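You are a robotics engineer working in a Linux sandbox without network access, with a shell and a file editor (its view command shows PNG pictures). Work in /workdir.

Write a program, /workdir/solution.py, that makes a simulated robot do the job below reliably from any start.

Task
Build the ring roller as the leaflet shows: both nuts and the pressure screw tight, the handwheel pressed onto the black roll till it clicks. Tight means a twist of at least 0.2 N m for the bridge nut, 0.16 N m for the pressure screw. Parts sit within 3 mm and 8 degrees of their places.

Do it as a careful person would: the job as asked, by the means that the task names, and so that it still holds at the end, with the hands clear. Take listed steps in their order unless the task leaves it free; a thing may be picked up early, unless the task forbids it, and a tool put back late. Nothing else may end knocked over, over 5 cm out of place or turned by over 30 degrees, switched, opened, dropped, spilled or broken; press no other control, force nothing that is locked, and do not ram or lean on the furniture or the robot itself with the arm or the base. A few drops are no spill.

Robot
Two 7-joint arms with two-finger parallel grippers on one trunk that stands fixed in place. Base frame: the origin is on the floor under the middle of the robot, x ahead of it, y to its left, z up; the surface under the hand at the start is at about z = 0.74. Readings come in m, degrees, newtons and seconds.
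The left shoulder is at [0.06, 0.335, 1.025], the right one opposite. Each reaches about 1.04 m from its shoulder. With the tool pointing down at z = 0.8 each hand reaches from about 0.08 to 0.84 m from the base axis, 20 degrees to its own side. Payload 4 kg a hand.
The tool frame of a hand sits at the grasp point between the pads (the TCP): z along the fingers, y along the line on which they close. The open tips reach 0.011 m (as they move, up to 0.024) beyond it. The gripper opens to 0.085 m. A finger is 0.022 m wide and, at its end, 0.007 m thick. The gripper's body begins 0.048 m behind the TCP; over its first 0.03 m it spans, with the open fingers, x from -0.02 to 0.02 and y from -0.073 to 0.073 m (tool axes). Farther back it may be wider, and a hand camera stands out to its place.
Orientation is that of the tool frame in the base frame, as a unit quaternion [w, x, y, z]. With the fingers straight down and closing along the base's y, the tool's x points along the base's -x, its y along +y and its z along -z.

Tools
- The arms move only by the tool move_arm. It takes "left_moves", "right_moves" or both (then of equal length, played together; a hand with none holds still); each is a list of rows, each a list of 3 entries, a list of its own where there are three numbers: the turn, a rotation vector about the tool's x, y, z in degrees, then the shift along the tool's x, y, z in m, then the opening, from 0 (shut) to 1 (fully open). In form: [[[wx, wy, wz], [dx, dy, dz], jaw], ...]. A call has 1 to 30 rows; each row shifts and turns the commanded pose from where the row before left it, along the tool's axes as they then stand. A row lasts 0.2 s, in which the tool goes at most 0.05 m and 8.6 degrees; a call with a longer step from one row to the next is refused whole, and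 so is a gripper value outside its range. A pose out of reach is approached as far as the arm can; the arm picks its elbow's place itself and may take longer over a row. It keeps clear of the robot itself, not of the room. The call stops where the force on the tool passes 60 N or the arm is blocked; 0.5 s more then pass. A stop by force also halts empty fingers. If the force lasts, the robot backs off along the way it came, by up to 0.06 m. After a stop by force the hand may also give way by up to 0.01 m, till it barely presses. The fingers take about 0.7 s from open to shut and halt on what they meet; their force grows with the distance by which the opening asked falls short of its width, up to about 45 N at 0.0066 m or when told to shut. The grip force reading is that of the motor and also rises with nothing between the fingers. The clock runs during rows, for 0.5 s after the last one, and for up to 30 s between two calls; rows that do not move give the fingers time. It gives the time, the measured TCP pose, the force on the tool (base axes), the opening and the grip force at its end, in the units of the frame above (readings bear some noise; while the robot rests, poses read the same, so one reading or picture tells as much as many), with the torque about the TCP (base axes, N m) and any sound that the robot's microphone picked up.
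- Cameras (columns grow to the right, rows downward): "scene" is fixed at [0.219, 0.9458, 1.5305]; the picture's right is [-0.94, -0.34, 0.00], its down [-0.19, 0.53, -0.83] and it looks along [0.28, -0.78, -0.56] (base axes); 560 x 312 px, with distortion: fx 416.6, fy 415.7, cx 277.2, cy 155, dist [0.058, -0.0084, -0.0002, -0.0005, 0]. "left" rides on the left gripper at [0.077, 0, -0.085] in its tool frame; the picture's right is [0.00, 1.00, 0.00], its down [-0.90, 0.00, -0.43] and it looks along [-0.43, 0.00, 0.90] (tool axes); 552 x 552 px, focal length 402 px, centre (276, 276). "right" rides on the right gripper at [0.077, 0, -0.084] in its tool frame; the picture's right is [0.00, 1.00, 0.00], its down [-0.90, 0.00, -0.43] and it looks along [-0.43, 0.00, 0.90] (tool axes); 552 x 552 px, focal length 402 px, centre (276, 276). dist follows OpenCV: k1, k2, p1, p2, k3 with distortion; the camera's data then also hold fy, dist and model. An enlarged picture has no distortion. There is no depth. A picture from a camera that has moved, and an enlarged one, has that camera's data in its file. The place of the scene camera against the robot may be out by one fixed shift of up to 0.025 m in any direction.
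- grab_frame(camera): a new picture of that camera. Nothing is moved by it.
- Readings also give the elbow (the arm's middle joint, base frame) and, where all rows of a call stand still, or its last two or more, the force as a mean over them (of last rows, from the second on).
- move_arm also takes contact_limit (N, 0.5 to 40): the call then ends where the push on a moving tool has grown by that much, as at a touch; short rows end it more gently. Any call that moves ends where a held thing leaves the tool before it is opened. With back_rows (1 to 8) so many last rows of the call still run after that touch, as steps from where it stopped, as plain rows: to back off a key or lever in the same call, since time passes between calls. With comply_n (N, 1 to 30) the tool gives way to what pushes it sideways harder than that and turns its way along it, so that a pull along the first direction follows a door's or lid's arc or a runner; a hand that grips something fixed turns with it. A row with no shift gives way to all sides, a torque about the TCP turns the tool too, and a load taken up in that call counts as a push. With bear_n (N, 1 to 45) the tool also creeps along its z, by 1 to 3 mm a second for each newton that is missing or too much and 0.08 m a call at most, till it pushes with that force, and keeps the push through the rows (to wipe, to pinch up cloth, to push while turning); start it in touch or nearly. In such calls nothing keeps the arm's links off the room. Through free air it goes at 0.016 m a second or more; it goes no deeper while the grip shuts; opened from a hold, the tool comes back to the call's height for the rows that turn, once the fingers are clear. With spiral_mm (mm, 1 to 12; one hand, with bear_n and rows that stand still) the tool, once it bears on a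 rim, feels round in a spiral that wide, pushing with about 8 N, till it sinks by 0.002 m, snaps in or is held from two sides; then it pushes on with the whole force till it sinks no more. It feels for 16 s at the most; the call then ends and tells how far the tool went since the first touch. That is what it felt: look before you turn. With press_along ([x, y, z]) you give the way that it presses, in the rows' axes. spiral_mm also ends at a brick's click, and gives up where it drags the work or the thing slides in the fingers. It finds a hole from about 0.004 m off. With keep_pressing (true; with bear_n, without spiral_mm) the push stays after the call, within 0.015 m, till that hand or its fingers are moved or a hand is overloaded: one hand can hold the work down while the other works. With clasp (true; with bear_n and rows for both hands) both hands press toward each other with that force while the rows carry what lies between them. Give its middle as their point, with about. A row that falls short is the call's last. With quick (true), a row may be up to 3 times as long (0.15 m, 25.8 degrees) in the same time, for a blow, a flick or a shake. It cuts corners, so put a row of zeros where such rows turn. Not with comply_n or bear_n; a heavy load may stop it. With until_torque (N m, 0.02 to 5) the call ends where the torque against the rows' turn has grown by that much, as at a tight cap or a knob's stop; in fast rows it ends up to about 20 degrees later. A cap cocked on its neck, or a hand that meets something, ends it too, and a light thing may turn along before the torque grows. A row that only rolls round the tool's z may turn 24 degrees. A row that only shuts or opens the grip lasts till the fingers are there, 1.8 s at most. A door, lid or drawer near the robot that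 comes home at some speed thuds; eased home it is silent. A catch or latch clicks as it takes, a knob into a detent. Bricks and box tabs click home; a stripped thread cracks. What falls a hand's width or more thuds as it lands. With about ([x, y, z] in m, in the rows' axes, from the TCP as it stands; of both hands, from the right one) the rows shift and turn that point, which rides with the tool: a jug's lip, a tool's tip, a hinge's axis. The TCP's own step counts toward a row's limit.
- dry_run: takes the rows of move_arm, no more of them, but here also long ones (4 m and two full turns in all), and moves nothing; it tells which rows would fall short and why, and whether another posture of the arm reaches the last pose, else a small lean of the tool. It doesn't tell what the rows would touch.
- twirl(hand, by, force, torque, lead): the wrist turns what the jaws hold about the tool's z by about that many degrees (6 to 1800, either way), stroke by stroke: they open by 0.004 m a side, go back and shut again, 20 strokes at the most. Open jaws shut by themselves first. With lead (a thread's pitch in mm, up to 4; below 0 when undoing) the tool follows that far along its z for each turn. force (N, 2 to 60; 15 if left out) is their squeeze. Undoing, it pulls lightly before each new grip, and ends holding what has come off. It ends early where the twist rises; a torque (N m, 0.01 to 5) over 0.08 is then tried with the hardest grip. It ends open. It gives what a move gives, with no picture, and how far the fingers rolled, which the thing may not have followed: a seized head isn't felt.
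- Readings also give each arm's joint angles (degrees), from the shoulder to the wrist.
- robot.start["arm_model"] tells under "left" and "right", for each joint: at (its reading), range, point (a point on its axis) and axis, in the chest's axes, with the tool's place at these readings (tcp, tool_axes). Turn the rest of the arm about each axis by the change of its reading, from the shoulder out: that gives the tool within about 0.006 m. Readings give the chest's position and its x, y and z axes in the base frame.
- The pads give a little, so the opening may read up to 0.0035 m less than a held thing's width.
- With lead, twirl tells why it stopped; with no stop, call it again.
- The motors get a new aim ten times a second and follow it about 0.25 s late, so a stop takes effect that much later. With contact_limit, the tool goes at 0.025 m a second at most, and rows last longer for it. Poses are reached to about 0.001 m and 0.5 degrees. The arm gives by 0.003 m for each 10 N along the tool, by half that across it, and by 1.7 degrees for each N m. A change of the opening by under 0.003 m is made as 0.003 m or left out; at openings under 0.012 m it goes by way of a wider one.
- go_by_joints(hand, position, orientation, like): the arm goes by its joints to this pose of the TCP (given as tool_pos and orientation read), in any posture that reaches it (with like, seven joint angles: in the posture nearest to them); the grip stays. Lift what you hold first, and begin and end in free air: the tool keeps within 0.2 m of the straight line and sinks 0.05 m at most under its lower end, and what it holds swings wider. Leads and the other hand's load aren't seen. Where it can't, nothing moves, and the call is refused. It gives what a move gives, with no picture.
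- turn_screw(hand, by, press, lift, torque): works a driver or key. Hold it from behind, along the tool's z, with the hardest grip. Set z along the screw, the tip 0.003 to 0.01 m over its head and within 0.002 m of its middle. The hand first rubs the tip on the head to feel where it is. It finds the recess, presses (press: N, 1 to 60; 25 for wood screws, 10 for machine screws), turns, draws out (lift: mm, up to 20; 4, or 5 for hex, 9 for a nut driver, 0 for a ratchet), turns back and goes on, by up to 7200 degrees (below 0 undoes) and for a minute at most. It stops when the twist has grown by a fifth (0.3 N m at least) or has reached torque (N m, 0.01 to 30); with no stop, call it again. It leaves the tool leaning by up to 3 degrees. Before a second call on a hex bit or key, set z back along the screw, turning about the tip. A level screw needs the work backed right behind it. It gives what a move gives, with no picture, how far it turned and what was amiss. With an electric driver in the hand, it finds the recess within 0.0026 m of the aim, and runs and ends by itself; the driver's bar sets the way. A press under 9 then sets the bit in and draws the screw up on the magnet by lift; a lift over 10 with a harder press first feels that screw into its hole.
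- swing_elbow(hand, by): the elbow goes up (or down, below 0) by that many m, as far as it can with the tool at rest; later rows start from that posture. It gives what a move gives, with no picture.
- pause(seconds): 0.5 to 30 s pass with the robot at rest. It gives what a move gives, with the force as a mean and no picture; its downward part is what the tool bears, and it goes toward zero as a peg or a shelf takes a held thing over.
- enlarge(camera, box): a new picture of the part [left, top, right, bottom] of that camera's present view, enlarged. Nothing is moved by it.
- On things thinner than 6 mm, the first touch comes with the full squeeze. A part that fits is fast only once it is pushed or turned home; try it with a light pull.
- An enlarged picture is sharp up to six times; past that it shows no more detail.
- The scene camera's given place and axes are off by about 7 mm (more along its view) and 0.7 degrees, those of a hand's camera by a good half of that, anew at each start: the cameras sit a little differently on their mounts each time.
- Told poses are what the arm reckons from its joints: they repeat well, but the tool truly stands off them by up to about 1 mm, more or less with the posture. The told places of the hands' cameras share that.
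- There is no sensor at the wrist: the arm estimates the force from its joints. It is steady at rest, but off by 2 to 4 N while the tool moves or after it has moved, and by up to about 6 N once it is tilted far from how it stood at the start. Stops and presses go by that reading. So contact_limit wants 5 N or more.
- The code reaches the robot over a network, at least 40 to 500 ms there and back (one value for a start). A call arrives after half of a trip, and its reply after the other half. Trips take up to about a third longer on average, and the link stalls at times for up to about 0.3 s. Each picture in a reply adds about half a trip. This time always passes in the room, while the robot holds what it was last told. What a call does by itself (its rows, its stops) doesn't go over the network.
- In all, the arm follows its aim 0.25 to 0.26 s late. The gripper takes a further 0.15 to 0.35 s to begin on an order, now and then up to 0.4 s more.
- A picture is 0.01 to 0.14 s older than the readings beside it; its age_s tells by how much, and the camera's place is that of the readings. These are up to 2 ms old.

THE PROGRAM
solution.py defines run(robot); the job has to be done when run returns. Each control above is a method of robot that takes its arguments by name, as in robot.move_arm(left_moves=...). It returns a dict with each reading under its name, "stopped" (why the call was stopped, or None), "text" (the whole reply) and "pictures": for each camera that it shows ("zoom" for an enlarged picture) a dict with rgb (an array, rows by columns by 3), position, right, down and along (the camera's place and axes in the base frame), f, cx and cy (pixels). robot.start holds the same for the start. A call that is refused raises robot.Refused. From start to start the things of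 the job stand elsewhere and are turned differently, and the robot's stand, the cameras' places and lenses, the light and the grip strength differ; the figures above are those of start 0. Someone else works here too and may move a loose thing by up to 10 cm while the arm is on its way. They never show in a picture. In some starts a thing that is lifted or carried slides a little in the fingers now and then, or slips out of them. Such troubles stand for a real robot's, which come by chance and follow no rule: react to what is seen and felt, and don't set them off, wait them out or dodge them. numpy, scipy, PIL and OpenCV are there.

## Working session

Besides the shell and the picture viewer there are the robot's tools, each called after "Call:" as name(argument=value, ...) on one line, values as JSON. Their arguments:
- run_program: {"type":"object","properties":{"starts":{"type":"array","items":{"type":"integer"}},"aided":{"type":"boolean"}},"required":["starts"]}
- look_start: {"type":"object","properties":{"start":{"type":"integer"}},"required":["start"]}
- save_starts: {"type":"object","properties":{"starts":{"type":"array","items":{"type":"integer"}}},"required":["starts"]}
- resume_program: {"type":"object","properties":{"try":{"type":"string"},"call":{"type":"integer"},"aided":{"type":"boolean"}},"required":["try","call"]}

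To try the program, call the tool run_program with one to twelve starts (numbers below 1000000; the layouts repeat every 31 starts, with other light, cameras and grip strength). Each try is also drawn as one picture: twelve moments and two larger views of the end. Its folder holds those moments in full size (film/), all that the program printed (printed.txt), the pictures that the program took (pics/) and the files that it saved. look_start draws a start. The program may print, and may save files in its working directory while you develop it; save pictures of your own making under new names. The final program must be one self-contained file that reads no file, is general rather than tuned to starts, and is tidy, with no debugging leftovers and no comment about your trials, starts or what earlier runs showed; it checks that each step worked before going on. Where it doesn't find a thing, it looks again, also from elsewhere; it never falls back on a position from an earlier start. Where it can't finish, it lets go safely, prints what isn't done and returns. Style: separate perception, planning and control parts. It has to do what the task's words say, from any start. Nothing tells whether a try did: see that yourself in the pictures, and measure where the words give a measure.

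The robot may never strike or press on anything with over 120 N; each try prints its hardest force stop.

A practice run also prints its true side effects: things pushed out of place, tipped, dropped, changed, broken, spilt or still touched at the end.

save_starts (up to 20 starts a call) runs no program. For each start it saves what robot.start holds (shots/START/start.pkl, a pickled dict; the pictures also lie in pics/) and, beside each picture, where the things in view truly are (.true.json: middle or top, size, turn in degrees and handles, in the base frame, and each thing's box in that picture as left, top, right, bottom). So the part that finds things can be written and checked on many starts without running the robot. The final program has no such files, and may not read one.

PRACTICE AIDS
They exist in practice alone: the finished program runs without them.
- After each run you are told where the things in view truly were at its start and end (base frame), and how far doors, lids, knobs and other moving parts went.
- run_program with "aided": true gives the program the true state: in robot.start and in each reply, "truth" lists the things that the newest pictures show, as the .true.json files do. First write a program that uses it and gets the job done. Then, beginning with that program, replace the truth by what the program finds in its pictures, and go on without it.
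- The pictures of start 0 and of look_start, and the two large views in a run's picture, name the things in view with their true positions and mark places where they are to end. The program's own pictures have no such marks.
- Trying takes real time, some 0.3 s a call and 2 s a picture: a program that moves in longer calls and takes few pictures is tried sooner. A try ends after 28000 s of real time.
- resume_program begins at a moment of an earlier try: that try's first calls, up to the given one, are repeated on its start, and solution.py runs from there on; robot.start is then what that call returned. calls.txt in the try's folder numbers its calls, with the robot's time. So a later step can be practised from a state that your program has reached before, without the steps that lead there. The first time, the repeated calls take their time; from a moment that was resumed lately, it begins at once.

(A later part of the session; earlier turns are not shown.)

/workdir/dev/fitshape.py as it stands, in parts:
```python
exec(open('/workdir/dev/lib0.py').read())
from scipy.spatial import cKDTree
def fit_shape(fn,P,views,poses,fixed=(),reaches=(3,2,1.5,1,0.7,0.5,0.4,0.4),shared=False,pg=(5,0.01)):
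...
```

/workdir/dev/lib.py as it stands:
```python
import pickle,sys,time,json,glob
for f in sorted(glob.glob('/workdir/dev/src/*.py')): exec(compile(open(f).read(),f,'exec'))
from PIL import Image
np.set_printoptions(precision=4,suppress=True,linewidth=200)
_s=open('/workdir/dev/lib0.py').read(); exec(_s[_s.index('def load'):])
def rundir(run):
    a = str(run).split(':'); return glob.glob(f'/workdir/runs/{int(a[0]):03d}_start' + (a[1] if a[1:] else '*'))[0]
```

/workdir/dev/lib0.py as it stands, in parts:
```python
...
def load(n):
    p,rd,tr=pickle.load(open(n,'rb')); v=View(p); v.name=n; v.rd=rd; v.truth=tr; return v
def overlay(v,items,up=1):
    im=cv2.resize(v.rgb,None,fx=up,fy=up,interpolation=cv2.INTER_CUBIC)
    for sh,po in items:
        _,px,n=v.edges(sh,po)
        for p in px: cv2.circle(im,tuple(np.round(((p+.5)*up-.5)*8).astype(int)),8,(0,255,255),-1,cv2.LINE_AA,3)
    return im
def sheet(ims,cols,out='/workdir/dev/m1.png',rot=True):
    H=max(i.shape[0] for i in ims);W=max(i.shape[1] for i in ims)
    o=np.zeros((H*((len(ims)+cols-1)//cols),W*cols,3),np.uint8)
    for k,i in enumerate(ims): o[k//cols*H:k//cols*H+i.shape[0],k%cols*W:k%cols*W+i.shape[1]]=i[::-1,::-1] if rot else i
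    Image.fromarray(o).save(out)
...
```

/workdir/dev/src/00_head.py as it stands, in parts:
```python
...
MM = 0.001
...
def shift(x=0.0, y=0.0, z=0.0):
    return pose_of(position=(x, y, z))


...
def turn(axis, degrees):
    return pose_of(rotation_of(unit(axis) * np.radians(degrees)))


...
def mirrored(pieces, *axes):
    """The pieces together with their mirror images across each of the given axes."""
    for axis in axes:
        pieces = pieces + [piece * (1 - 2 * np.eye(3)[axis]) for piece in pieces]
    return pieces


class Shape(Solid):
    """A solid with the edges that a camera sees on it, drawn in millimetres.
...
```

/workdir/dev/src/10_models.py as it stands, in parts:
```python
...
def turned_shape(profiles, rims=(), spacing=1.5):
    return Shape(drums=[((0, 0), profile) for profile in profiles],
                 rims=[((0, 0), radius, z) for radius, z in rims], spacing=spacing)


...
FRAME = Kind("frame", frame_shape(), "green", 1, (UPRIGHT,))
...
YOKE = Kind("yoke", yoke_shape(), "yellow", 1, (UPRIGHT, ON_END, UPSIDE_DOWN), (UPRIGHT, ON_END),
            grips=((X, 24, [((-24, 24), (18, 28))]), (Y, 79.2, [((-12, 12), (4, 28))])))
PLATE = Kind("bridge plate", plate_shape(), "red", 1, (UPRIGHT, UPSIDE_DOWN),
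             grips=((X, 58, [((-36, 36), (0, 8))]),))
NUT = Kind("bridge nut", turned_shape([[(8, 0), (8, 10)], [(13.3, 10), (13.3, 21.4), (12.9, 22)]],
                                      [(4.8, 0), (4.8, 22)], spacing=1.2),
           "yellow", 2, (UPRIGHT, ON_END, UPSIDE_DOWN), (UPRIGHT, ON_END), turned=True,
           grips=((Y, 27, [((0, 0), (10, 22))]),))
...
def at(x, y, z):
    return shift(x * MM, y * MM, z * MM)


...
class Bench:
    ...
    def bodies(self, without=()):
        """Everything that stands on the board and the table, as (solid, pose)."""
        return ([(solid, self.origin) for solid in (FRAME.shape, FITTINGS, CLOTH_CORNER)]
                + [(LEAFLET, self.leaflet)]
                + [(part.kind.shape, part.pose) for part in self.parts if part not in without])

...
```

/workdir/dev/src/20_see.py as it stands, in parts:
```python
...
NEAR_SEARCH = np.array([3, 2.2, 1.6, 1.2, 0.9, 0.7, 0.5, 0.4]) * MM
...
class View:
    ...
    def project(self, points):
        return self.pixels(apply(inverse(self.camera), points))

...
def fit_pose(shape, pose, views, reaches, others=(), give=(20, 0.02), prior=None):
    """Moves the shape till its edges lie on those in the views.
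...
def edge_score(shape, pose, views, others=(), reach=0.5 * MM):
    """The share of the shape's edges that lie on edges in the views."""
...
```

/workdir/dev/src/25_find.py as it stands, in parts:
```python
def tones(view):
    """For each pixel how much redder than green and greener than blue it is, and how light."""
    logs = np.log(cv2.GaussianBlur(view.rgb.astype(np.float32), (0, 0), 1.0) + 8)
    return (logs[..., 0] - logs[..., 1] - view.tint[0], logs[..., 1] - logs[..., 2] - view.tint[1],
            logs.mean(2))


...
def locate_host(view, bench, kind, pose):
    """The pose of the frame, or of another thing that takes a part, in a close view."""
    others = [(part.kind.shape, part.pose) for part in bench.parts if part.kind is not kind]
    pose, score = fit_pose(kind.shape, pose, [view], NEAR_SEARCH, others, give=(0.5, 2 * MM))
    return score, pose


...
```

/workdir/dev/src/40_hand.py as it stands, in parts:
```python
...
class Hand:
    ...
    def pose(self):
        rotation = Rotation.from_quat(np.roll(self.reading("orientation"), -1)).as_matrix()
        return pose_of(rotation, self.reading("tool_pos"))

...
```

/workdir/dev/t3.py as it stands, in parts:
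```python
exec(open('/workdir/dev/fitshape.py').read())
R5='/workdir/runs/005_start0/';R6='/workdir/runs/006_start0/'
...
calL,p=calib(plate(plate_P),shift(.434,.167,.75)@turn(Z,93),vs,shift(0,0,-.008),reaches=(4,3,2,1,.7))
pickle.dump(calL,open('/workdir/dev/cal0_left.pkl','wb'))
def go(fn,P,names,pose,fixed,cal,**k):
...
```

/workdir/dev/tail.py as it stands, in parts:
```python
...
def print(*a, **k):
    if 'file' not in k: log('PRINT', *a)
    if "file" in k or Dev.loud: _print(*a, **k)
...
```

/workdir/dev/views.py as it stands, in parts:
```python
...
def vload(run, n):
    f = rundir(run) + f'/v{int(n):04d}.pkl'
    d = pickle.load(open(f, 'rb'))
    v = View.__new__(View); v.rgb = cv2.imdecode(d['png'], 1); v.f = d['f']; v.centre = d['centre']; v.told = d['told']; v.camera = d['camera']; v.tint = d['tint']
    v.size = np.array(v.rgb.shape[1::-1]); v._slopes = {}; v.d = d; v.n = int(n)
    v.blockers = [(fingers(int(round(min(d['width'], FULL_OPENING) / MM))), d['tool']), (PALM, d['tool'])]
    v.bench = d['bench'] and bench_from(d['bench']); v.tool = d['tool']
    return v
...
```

```bash
cd /workdir && ls runs/015_start2/v00[0-7]*.pkl | xargs -n1 basename | tr '\n' ' '; sed -n '1,10p' runs/015_start2/log.txt | cut -c1-200; python3 dev/views.py p 15:2 3 5 7 9 43 45 48 51 53
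```

```text
v0002.pkl v0005.pkl v0007.pkl v0009.pkl v0011.pkl v0013.pkl v0014.pkl v0015.pkl v0016.pkl v0017.pkl v0018.pkl v0019.pkl v0021.pkl v0022.pkl v0023.pkl v0024.pkl v0025.pkl v0026.pkl v0027.pkl v0028.pkl v0029.pkl v0032.pkl v0033.pkl v0034.pkl v0036.pkl v0037.pkl v0038.pkl v0040.pkl v0041.pkl v0043.pkl v0045.pkl v0048.pkl v0055.pkl v0058.pkl v0062.pkl v0065.pkl v0067.pkl v0072.pkl v0076.pkl v0079.pkl [1 3s]     move_arm r 10  p [0.51, -0.0854, 0.9912] F [-0.1, -2.0, 0.5] T [0.24, -0.08, 0.18] w 0.0851 q [ 18  22 -22  94  24  53  69]  
[3 10s]     move_arm l 30  p [0.3356, 0.5616, 1.0503] F [-0.1, -1.2, -0.2] T [0.16, -0.06, 0.02] w 0.0851 q [-33   8   8  98  -1  75   1]  
[4 14s]     move_arm r 17  p [0.4403, -0.0038, 0.9422] F [-0.3, -1.8, 1.3] T [0.2, 0.07, 0.06] w 0.0851 q [ 70  32  13  96  35  58 -80]  
[6 17s]     move_arm r 14  p [0.5297, -0.1035, 0.9864] F [-0.1, -1.9, 0.0] T [0.17, -0.05, 0.01] w 0.0851 q [ 29  22  15  93 -23  54 -94]  
[8 23s]     move_arm r 21  p [0.5539, -0.1991, 0.9428] F [-0.6, -1.1, -0.5] T [0.02, -0.03, -0.08] w 0.0851 q [-23  38 -28  89 -22  58  72]  
[9 23s] calibrate mount [ 0.28  0.13 -0.51] [  5.83   5.   -10.13] frame [563.87 -62.64 754.96] z [ 0.    0.46 57.3 ] yaw -83.97 (0.4s)
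[10 26s]     move_arm r 8  p [0.5499, -0.1374, 1.067] F [0.1, -2.2, 0.9] T [0.17, -0.02, 0.1] w 0.0851 q [ -7  10 -28 105  -3  31  73]  
[11 26s] find_leaflet v11 0.95 [-34.94 181.34 -10.  ] z[-0.  0.  1.] x[1.   0.04 0.  ] (0.2s)
[12 27s]     move_arm r 4  p [0.5342, -0.1329, 1.0209] F [0.0, -1.2, 0.2] T [0.12, 0.01, 0.03] w 0.0851 q [ -4  23 -27  89  -2  57  71]  
[14 27s] recognise v14 0.24 bearing block [-112.63 -122.5    18.28] z[-0.85  0.44  0.28] x[-0.34 -0.87  0.36] | truth pressure yoke d[-10.25 -34.56  12.02] tilt 74/0 (1.7s)Traceback (most recent call last):
  File "/workdir/dev/views.py", line 27, in <module>
    v = vload(a[0], n)
  File "/workdir/dev/views.py", line 9, in vload
    d = pickle.load(open(f, 'rb'))
                    ~~~~^^^^^^^^^
FileNotFoundError: [Errno 2] No such file or directory: '/workdir/runs/015_start2/v0003.pkl'
```

```bash
cd /workdir && python3 dev/views.py 15:2 43 45 48 55 58 84
```

```text
(no output)
```

View /workdir/dev/m1.png

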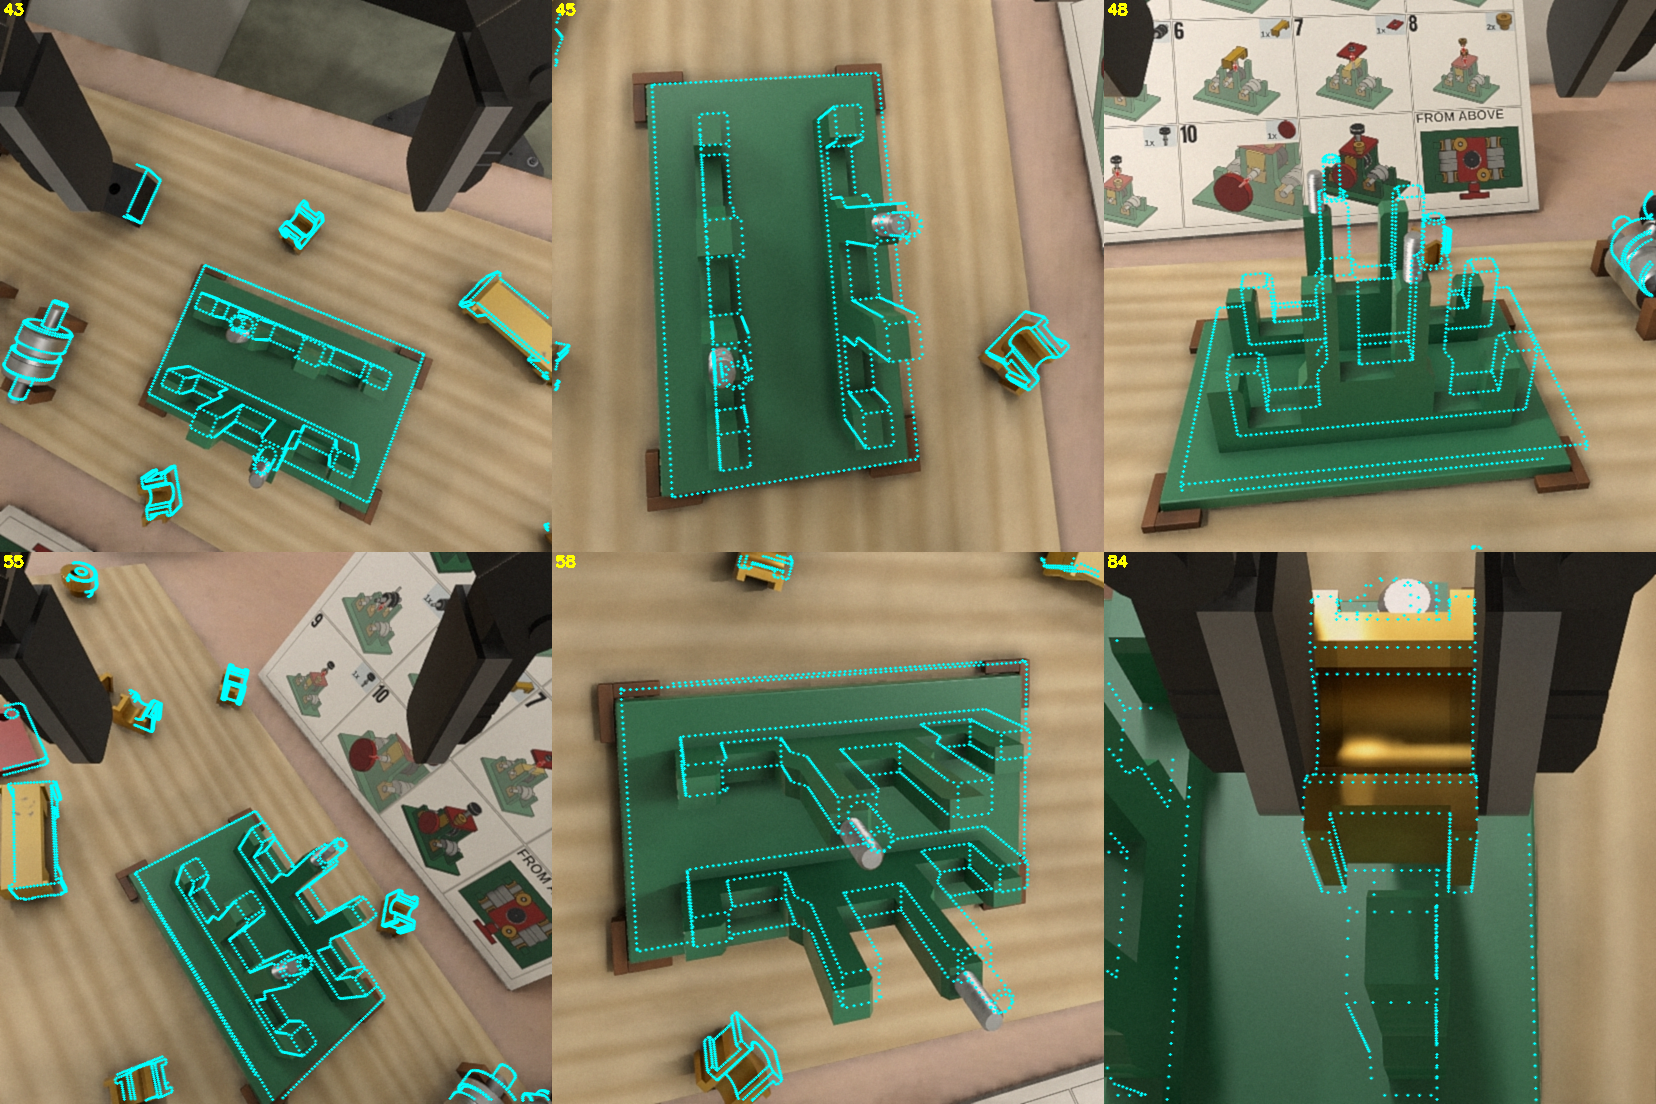

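```bash
cd /workdir && sed -n '133,151p' runs/015_start19/log.txt | grep "locate\|contact" | cut -c1-200; grep calibrate runs/01[45]*/log.txt | cut -c1-190; python3 - <<'E'
exec(open('dev/lib.py').read()); __name__='x'; exec(open('dev/views.py').read())
v=vload('15:19',149); r,y,l=tones(v)
for p in [(200,300),(330,230),(280,390),(380,340),(50,50),(500,500),(275,120)]:
    print(p, v.rgb[p[1],p[0]], np.round([r[p[1],p[0]],y[p[1],p[0]],l[p[1],p[0]]],2))
E
ls runs/006_start0/*.pkl | xargs -n1 basename | tr '\n' ' '
```

```text
[112 196s] locate v112 0.84 yoke moved [ 0.51 -0.58  1.34] 4.1d | truth pressure yoke d[ 0.3  -0.57  0.67] tilt 0/0 (0.1s)
[113 200s]     move_arm r 7 {'contact_limit': 9} p [0.3124, 0.086, 0.7908] F [-0.2, -0.7, 0.1] T [0.05, -0.02, -0.03] w 0.04 q [ 59  42   0  97   0  41 -50]  
[117 205s] locate_in_hand v117 0.83 tool-d [-0.34  0.31 -0.49] [ 0.31  0.44 -0.13] (0.0s)
[117 205s] locate_host v117 0.71 frame d [-0.15 -0.04  0.25] [-0.09 -0.14 -0.05] (0.1s)
[119 208s]     move_arm r 10 {'contact_limit': 7} p [0.4633, 0.0004, 0.8633] F [1.2, 1.0, -1.7] T [-0.22, 0.04, -0.06] w 0.024 q [ 43  39   6  85  -4  56 -41]  
[121 210s] locate_host v121 0.77 frame d [-0.24  0.68  0.49] [-0.03 -0.12 -0.08] (0.1s)
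[121 210s] locate_seated v121 0.78 d [ 0.   -0.1  -0.28] 0.6d (0.0s)
runs/014_start14/log.txt:[14 41s] calibrate mount [ 0.01 -0.18 -0.22] [-3.9  -0.02  8.66] frame [596.21 356.46 750.77] z [ 0.09  0.04 57.3 ] yaw -48.75 (0.6s)
runs/014_start6/log.txt:[10 27s] calibrate mount [ 0.04 -0.06  0.37] [ 3.92 -3.38 -0.  ] frame [ 679.78 -156.93  750.6 ] z [ 0.06 -0.14 57.3 ] yaw -90.00 (0.5s)
runs/014_start6/log.txt:[59 99s] calibrate mount [ 0.26  0.17 -0.16] [-0.66  0.3  -3.57] frame [ 679.8  -156.2   749.55] z [ 0.14 -0.07 57.3 ] yaw -89.78 (0.5s)
runs/014_start8/log.txt:[10 28s] calibrate mount [-0.27  0.25 -0.04] [ 3.62  4.83 -9.8 ] frame [ 526.69 -122.7   751.11] z [ 0.2 -0.1 57.3] yaw -87.47 (0.4s)
runs/014_start9/log.txt:[11 30s] calibrate mount [-0.08  0.19  0.02] [ 4.21 -2.03  1.94] frame [ 680.49 -184.28  751.04] z [ 0.11 -0.06 57.3 ] yaw -89.15 (0.4s)
runs/015_start19/log.txt:[15 31s] calibrate mount [0.29 0.11 0.54] [ 3.09  0.46 -4.47] frame [463.18  -0.4  750.68] z [ 0.12  0.09 57.3 ] yaw -94.68 (0.4s)
runs/015_start19/log.txt:[65 107s] calibrate mount [ 0.05 -0.19  0.36] [-1.91 -2.19 -4.18] frame [463.51  -0.09 750.74] z [ 0.05 -0.01 57.3 ] yaw -94.85 (0.5s)
runs/015_start2/log.txt:[9 23s] calibrate mount [ 0.28  0.13 -0.51] [  5.83   5.   -10.13] frame [563.87 -62.64 754.96] z [ 0.    0.46 57.3 ] yaw -83.97 (0.4s)
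runs/015_start2/log.txt:[76 127s] calibrate mount [-0.34  0.19 -0.03] [-5.42  2.43  5.86] frame [566.14 -58.45 749.23] z [ 0.12 -0.14 57.3 ] yaw -84.32 (0.5s)
runs/015_start5/log.txt:[9 23s] calibrate mount [-0.34  0.37  0.17] [-1.2   2.34 -9.19] frame [532.25 -82.7  751.11] z [ 0.07  0.02 57.3 ] yaw -85.27 (0.5s)
(200, 300) [230 243 190] [-0.04  0.22  5.43]
(330, 230) [231 241 183] [-0.04  0.25  5.42]
(280, 390) [228 242 211] [-0.05  0.12  5.46]
(380, 340) [231 244 236] [-0.04  0.02  5.5 ]
(50, 50) [145 123  90] [0.15 0.27 4.83]
(500, 500) [194 169 129] [0.14 0.24 5.13]
(275, 120) [75 63 45] [0.17 0.29 4.2 ]
drv_a.pkl drv_b.pkl drv_c.pkl grip0.pkl grip0_c.pkl grip0_full.pkl grip135.pkl grip180.pkl grip45.pkl grip90.pkl grip90_c.pkl grip90_full.pkl idl_c.pkl own0.pkl own10.pkl own100.pkl own25.pkl own30.pkl own50.pkl own75.pkl scr_a.pkl scr_b.pkl whl_back.pkl whl_side.pkl 
```

```bash
cd /workdir && python3 - <<'E'
exec(open('dev/lib.py').read()); __name__='x'; exec(open('dev/views.py').read())
for n in (112,121,159,175):
    v=vload('15:19',n); T=v.d['truth']; T=T['things'] if isinstance(T,dict) else T
    print(n,[(t['name'],t['centre'],t.get('foot_top_z'),t.get('tilt')) for t in T if t['name'] in('pressure yoke','drive roll') or t['centre'][2]>.79])
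    print([ (p.kind.name,np.round(p.pose[:3,3],4)) for p in v.bench.parts if p.kind is YOKE])
E
python3 dev/views.py 15:19 112 117 121; ls runs/005_start0/*.pkl | xargs -n1 basename | tr '\n' ' '
```

```text
112 [('bearing block', [0.434, 0.002, 0.812], [0.802, 0.822], 0), ('bearing block', [0.494, -0.002, 0.812], [0.802, 0.822], 0), ('drive roll', [0.455, 0.0, 0.817], [0.795, 0.84], 90), ('pressure yoke', [0.312, 0.087, 0.764], [0.75, 0.778], 0)]
[('yoke', array([0.3118, 0.087 , 0.7493]))]
121 [('bearing block', [0.434, 0.002, 0.812], [0.802, 0.822], 0), ('bearing block', [0.494, -0.002, 0.812], [0.802, 0.822], 0), ('drive roll', [0.455, 0.0, 0.817], [0.795, 0.84], 90), ('pressure yoke', [0.464, 0.001, 0.836], [0.822, 0.85], 0), ('roller frame', [0.464, 0.0, 0.813], [0.75, 0.876], 0)]
[('yoke', array([ 0.4633, -0.0001,  0.8245]))]
159 [('bearing block', [0.434, 0.002, 0.812], [0.802, 0.822], 0), ('bearing block', [0.494, -0.002, 0.812], [0.802, 0.822], 0), ('drive roll', [0.455, 0.0, 0.817], [0.795, 0.84], 90), ('pressure yoke', [0.464, 0.001, 0.836], [0.822, 0.85], 0), ('bridge nut', [0.494, 0.017, 0.897], [0.886, 0.908], 0), ('roller frame', [0.464, 0.0, 0.813], [0.75, 0.876], 0)]
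[('yoke', array([ 0.4633, -0.0001,  0.8245]))]
175 [('bearing block', [0.434, 0.002, 0.812], [0.802, 0.822], 0), ('bearing block', [0.494, -0.002, 0.812], [0.802, 0.822], 0), ('drive roll', [0.455, 0.0, 0.817], [0.795, 0.84], 90), ('pressure yoke', [0.464, 0.001, 0.836], [0.822, 0.85], 0), ('bridge nut', [0.495, 0.018, 0.873], [0.862, 0.884], 0), ('roller frame', [0.464, 0.0, 0.813], [0.75, 0.876], 0)]
[('yoke', array([ 0.4633, -0.0001,  0.8245]))]
blk2_a.pkl blk2_b.pkl blk2_top.pkl blk3_top.pkl blk_a.pkl blk_b.pkl blk_top.pkl drv_side.pkl drv_top.pkl fr_45.pkl fr_45_f.pkl fr_90.pkl fr_90_f.pkl fr_front.pkl fr_front_a.pkl fr_front_b.pkl fr_front_c.pkl fr_front_f.pkl fr_top.pkl fr_top_f.pkl idl_top.pkl nut_a.pkl nut_b.pkl nut_top.pkl plate_a.pkl plate_b.pkl plate_top.pkl rside2_f.pkl rside_f.pkl stand.pkl whl_back.pkl whl_front.pkl whl_top.pkl yoke_a.pkl yoke_b.pkl yoke_top.pkl 
```

View /workdir/dev/m1.png

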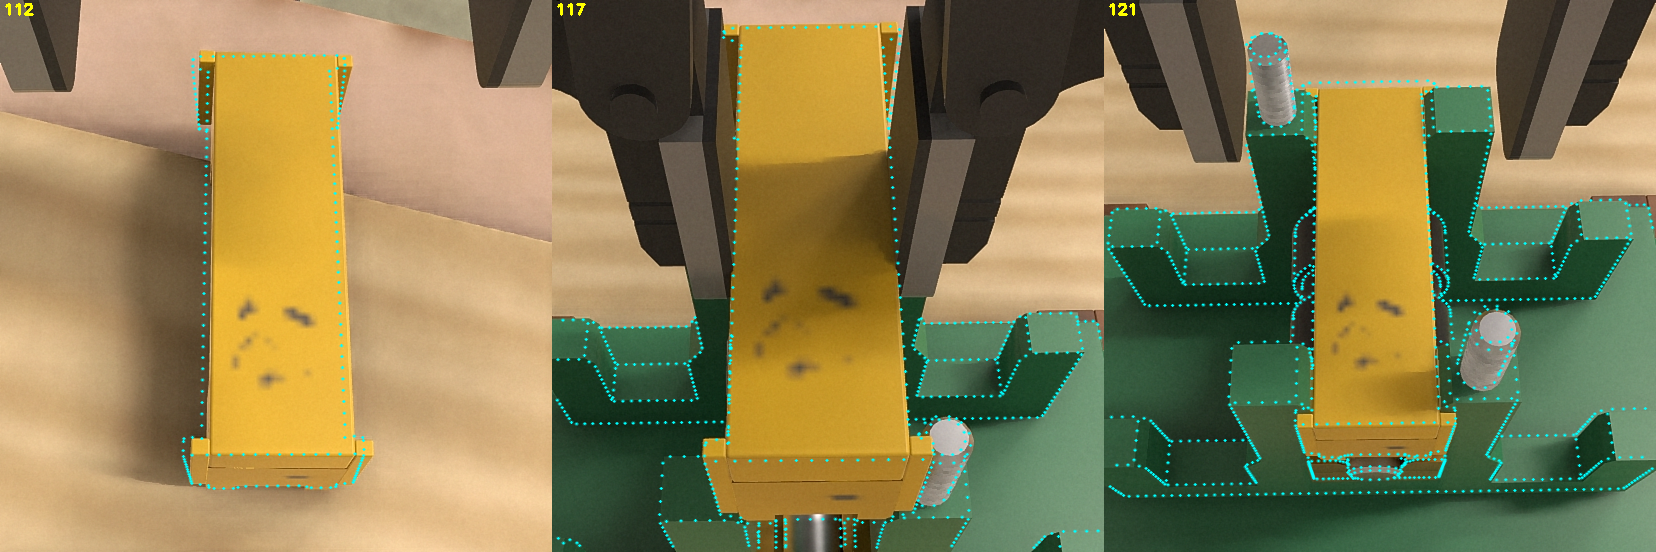

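```bash
cd /workdir && cat > dev/t14.py <<'E'
exec(open('dev/lib.py').read()); __name__='x'; exec(open('dev/views.py').read())
v=vload('15:19',121); b=v.bench; p=[p for p in b.parts if p.kind is YOKE][0]
_,seen=locate_host(v,b,FRAME,b.origin)
print([ (z,round(edge_score(YOKE.shape,seen@at(0,0,z),[v],b.bodies([p]),0.6*MM),2)) for z in np.arange(69,77,.5)])
ims=[]
for n in ('nut_a','nut_b','nut_top','plate_a','plate_b','yoke_a'):
    ims.append(load(f'runs/005_start0/{n}.pkl').rgb)
sheet(ims,3)
E
python3 dev/t14.py
```

```text
[(np.float64(69.0), 0.62), (np.float64(69.5), 0.62), (np.float64(70.0), 0.65), (np.float64(70.5), 0.68), (np.float64(71.0), 0.73), (np.float64(71.5), 0.78), (np.float64(72.0), 0.8), (np.float64(72.5), 0.77), (np.float64(73.0), 0.72), (np.float64(73.5), 0.72), (np.float64(74.0), 0.71), (np.float64(74.5), 0.69), (np.float64(75.0), 0.66), (np.float64(75.5), 0.63), (np.float64(76.0), 0.58), (np.float64(76.5), 0.54)]
```

View /workdir/dev/m1.png

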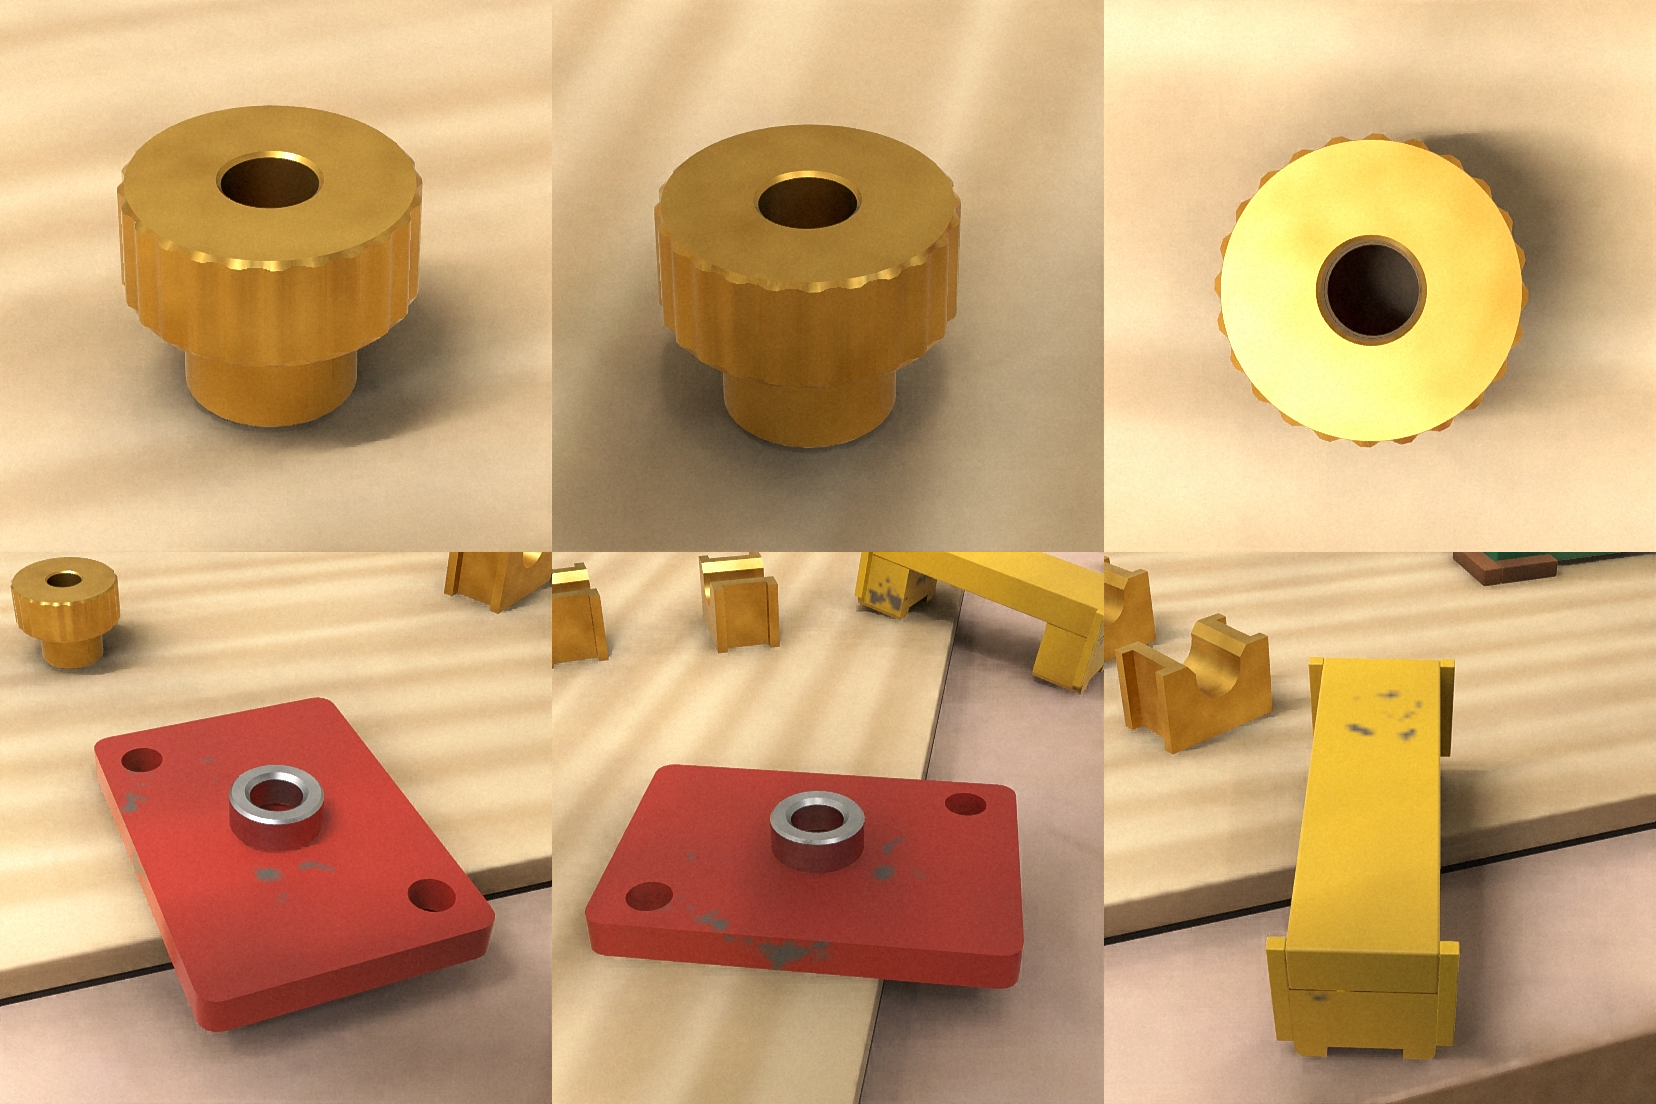

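```bash
cd /workdir && cat > dev/t14.py <<'E'
exec(open('dev/lib.py').read()); __name__='x'; exec(open('dev/views.py').read())
_s=open('dev/fitshape.py').read(); exec(_s[_s.index('from scipy'):])
cal=pickle.load(open('dev/cal0_left.pkl','rb')); cal=cal[0] if isinstance(cal,tuple) else cal
def start(n,kind,name):
    v=load(f'runs/005_start0/{n}.pkl'); v.camera=v.told@cal
    T=v.truth['things'] if isinstance(v.truth,dict) else v.truth
    t=min([t for t in T if t['name']==name],key=lambda t:np.linalg.norm(v.project(np.array(t['centre']))-276))
    p=shift(*t['centre'][:2],.75)@turn(Z,t['yaw'])
    return v,fit_pose(kind.shape,p,[v],NEAR_SEARCH,give=(2,.003))[0]
vs,ps=zip(*[start(n,NUT,'bridge nut') for n in('nut_a','nut_b','nut_top')])
def nut(P): return turned_shape([[(P['rc'],0),(P['rc'],P['zh'])],[(P['rh'],P['zh']),(P['rh'],P['zt'])]],[(P['rt'],22),(P['rb'],22),(P['rb2'],P['zb'])],1.2)
P,ps=fit_shape(nut,dict(rc=8,zh=10,rh=13.3,zt=21.4,rt=12.8,rb=4.8,rb2=4.3,zb=21.5),vs,ps,fixed=('zb',),reaches=(1,.7,.5,.4,.3,.3),pg=(.5,.001))
ims=[overlay(v,[(nut(P),p)]) for v,p in zip(vs,ps)]
vs,ps=zip(*[start(n,PLATE,'bridge plate') for n in('plate_a','plate_b','plate_top')])
def plate(P):
    corner = np.radians(np.arange(0, 91, 22.5))
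    slab = np.array([(29-P['r'] + P['r'] * np.cos(a), 41-P['r'] + P['r'] * np.sin(a), z) for a in corner for z in (0, P['t'])])
    holes = [(at, P['rh'], z) for at in ((20, -30), (-20, 30)) for z in (0, P['t'])]
    return Shape([np.vstack(mirrored([slab], 0, 1))], [((0, 0), [(P['rb'], P['t']), (P['rb'], P['zb'])])], holes + [((0, 0), P['ri'], 16)], spacing=2)
P,ps=fit_shape(plate,dict(r=4,t=8,rh=4.45,rb=9.4,zb=15.5,ri=6.3),vs,ps,reaches=(1,.7,.5,.4,.3,.3),pg=(.5,.001))
ims+=[overlay(v,[(plate(P),p)]) for v,p in zip(vs,ps)]
sheet(ims,3)
E
python3 dev/t14.py
```

```text
rc=7.76(0.10) zh=11.40(0.13) rh=13.41(0.06) zt=21.58(0.07) rt=12.90(0.05) rb=4.74(0.05) rb2=4.34(0.06)
  scores [0.83, 0.76, 0.8]
   [0.5277 0.1946 0.7513] [-0.0063 -0.0002  1.    ] -27.0
   [0.5272 0.1937 0.7506] [-0.0018  0.0041  1.    ] -27.0
   [0.5269 0.1942 0.7512] [ 0.0012 -0.001   1.    ] -27.0
r=4.07(0.18) t=7.90(0.07) rh=4.45(0.04) rb=9.46(0.06) zb=15.11(0.13) ri=6.29(0.06)
  scores [0.9, 0.87, 0.92]
   [0.4351 0.1667 0.7511] [-0.0033  0.0002  1.    ] 92.94
   [0.4351 0.1669 0.7507] [-0.0031  0.0001  1.    ] 92.92
   [0.435  0.1668 0.7506] [-0.0043  0.0029  1.    ] 92.94
```

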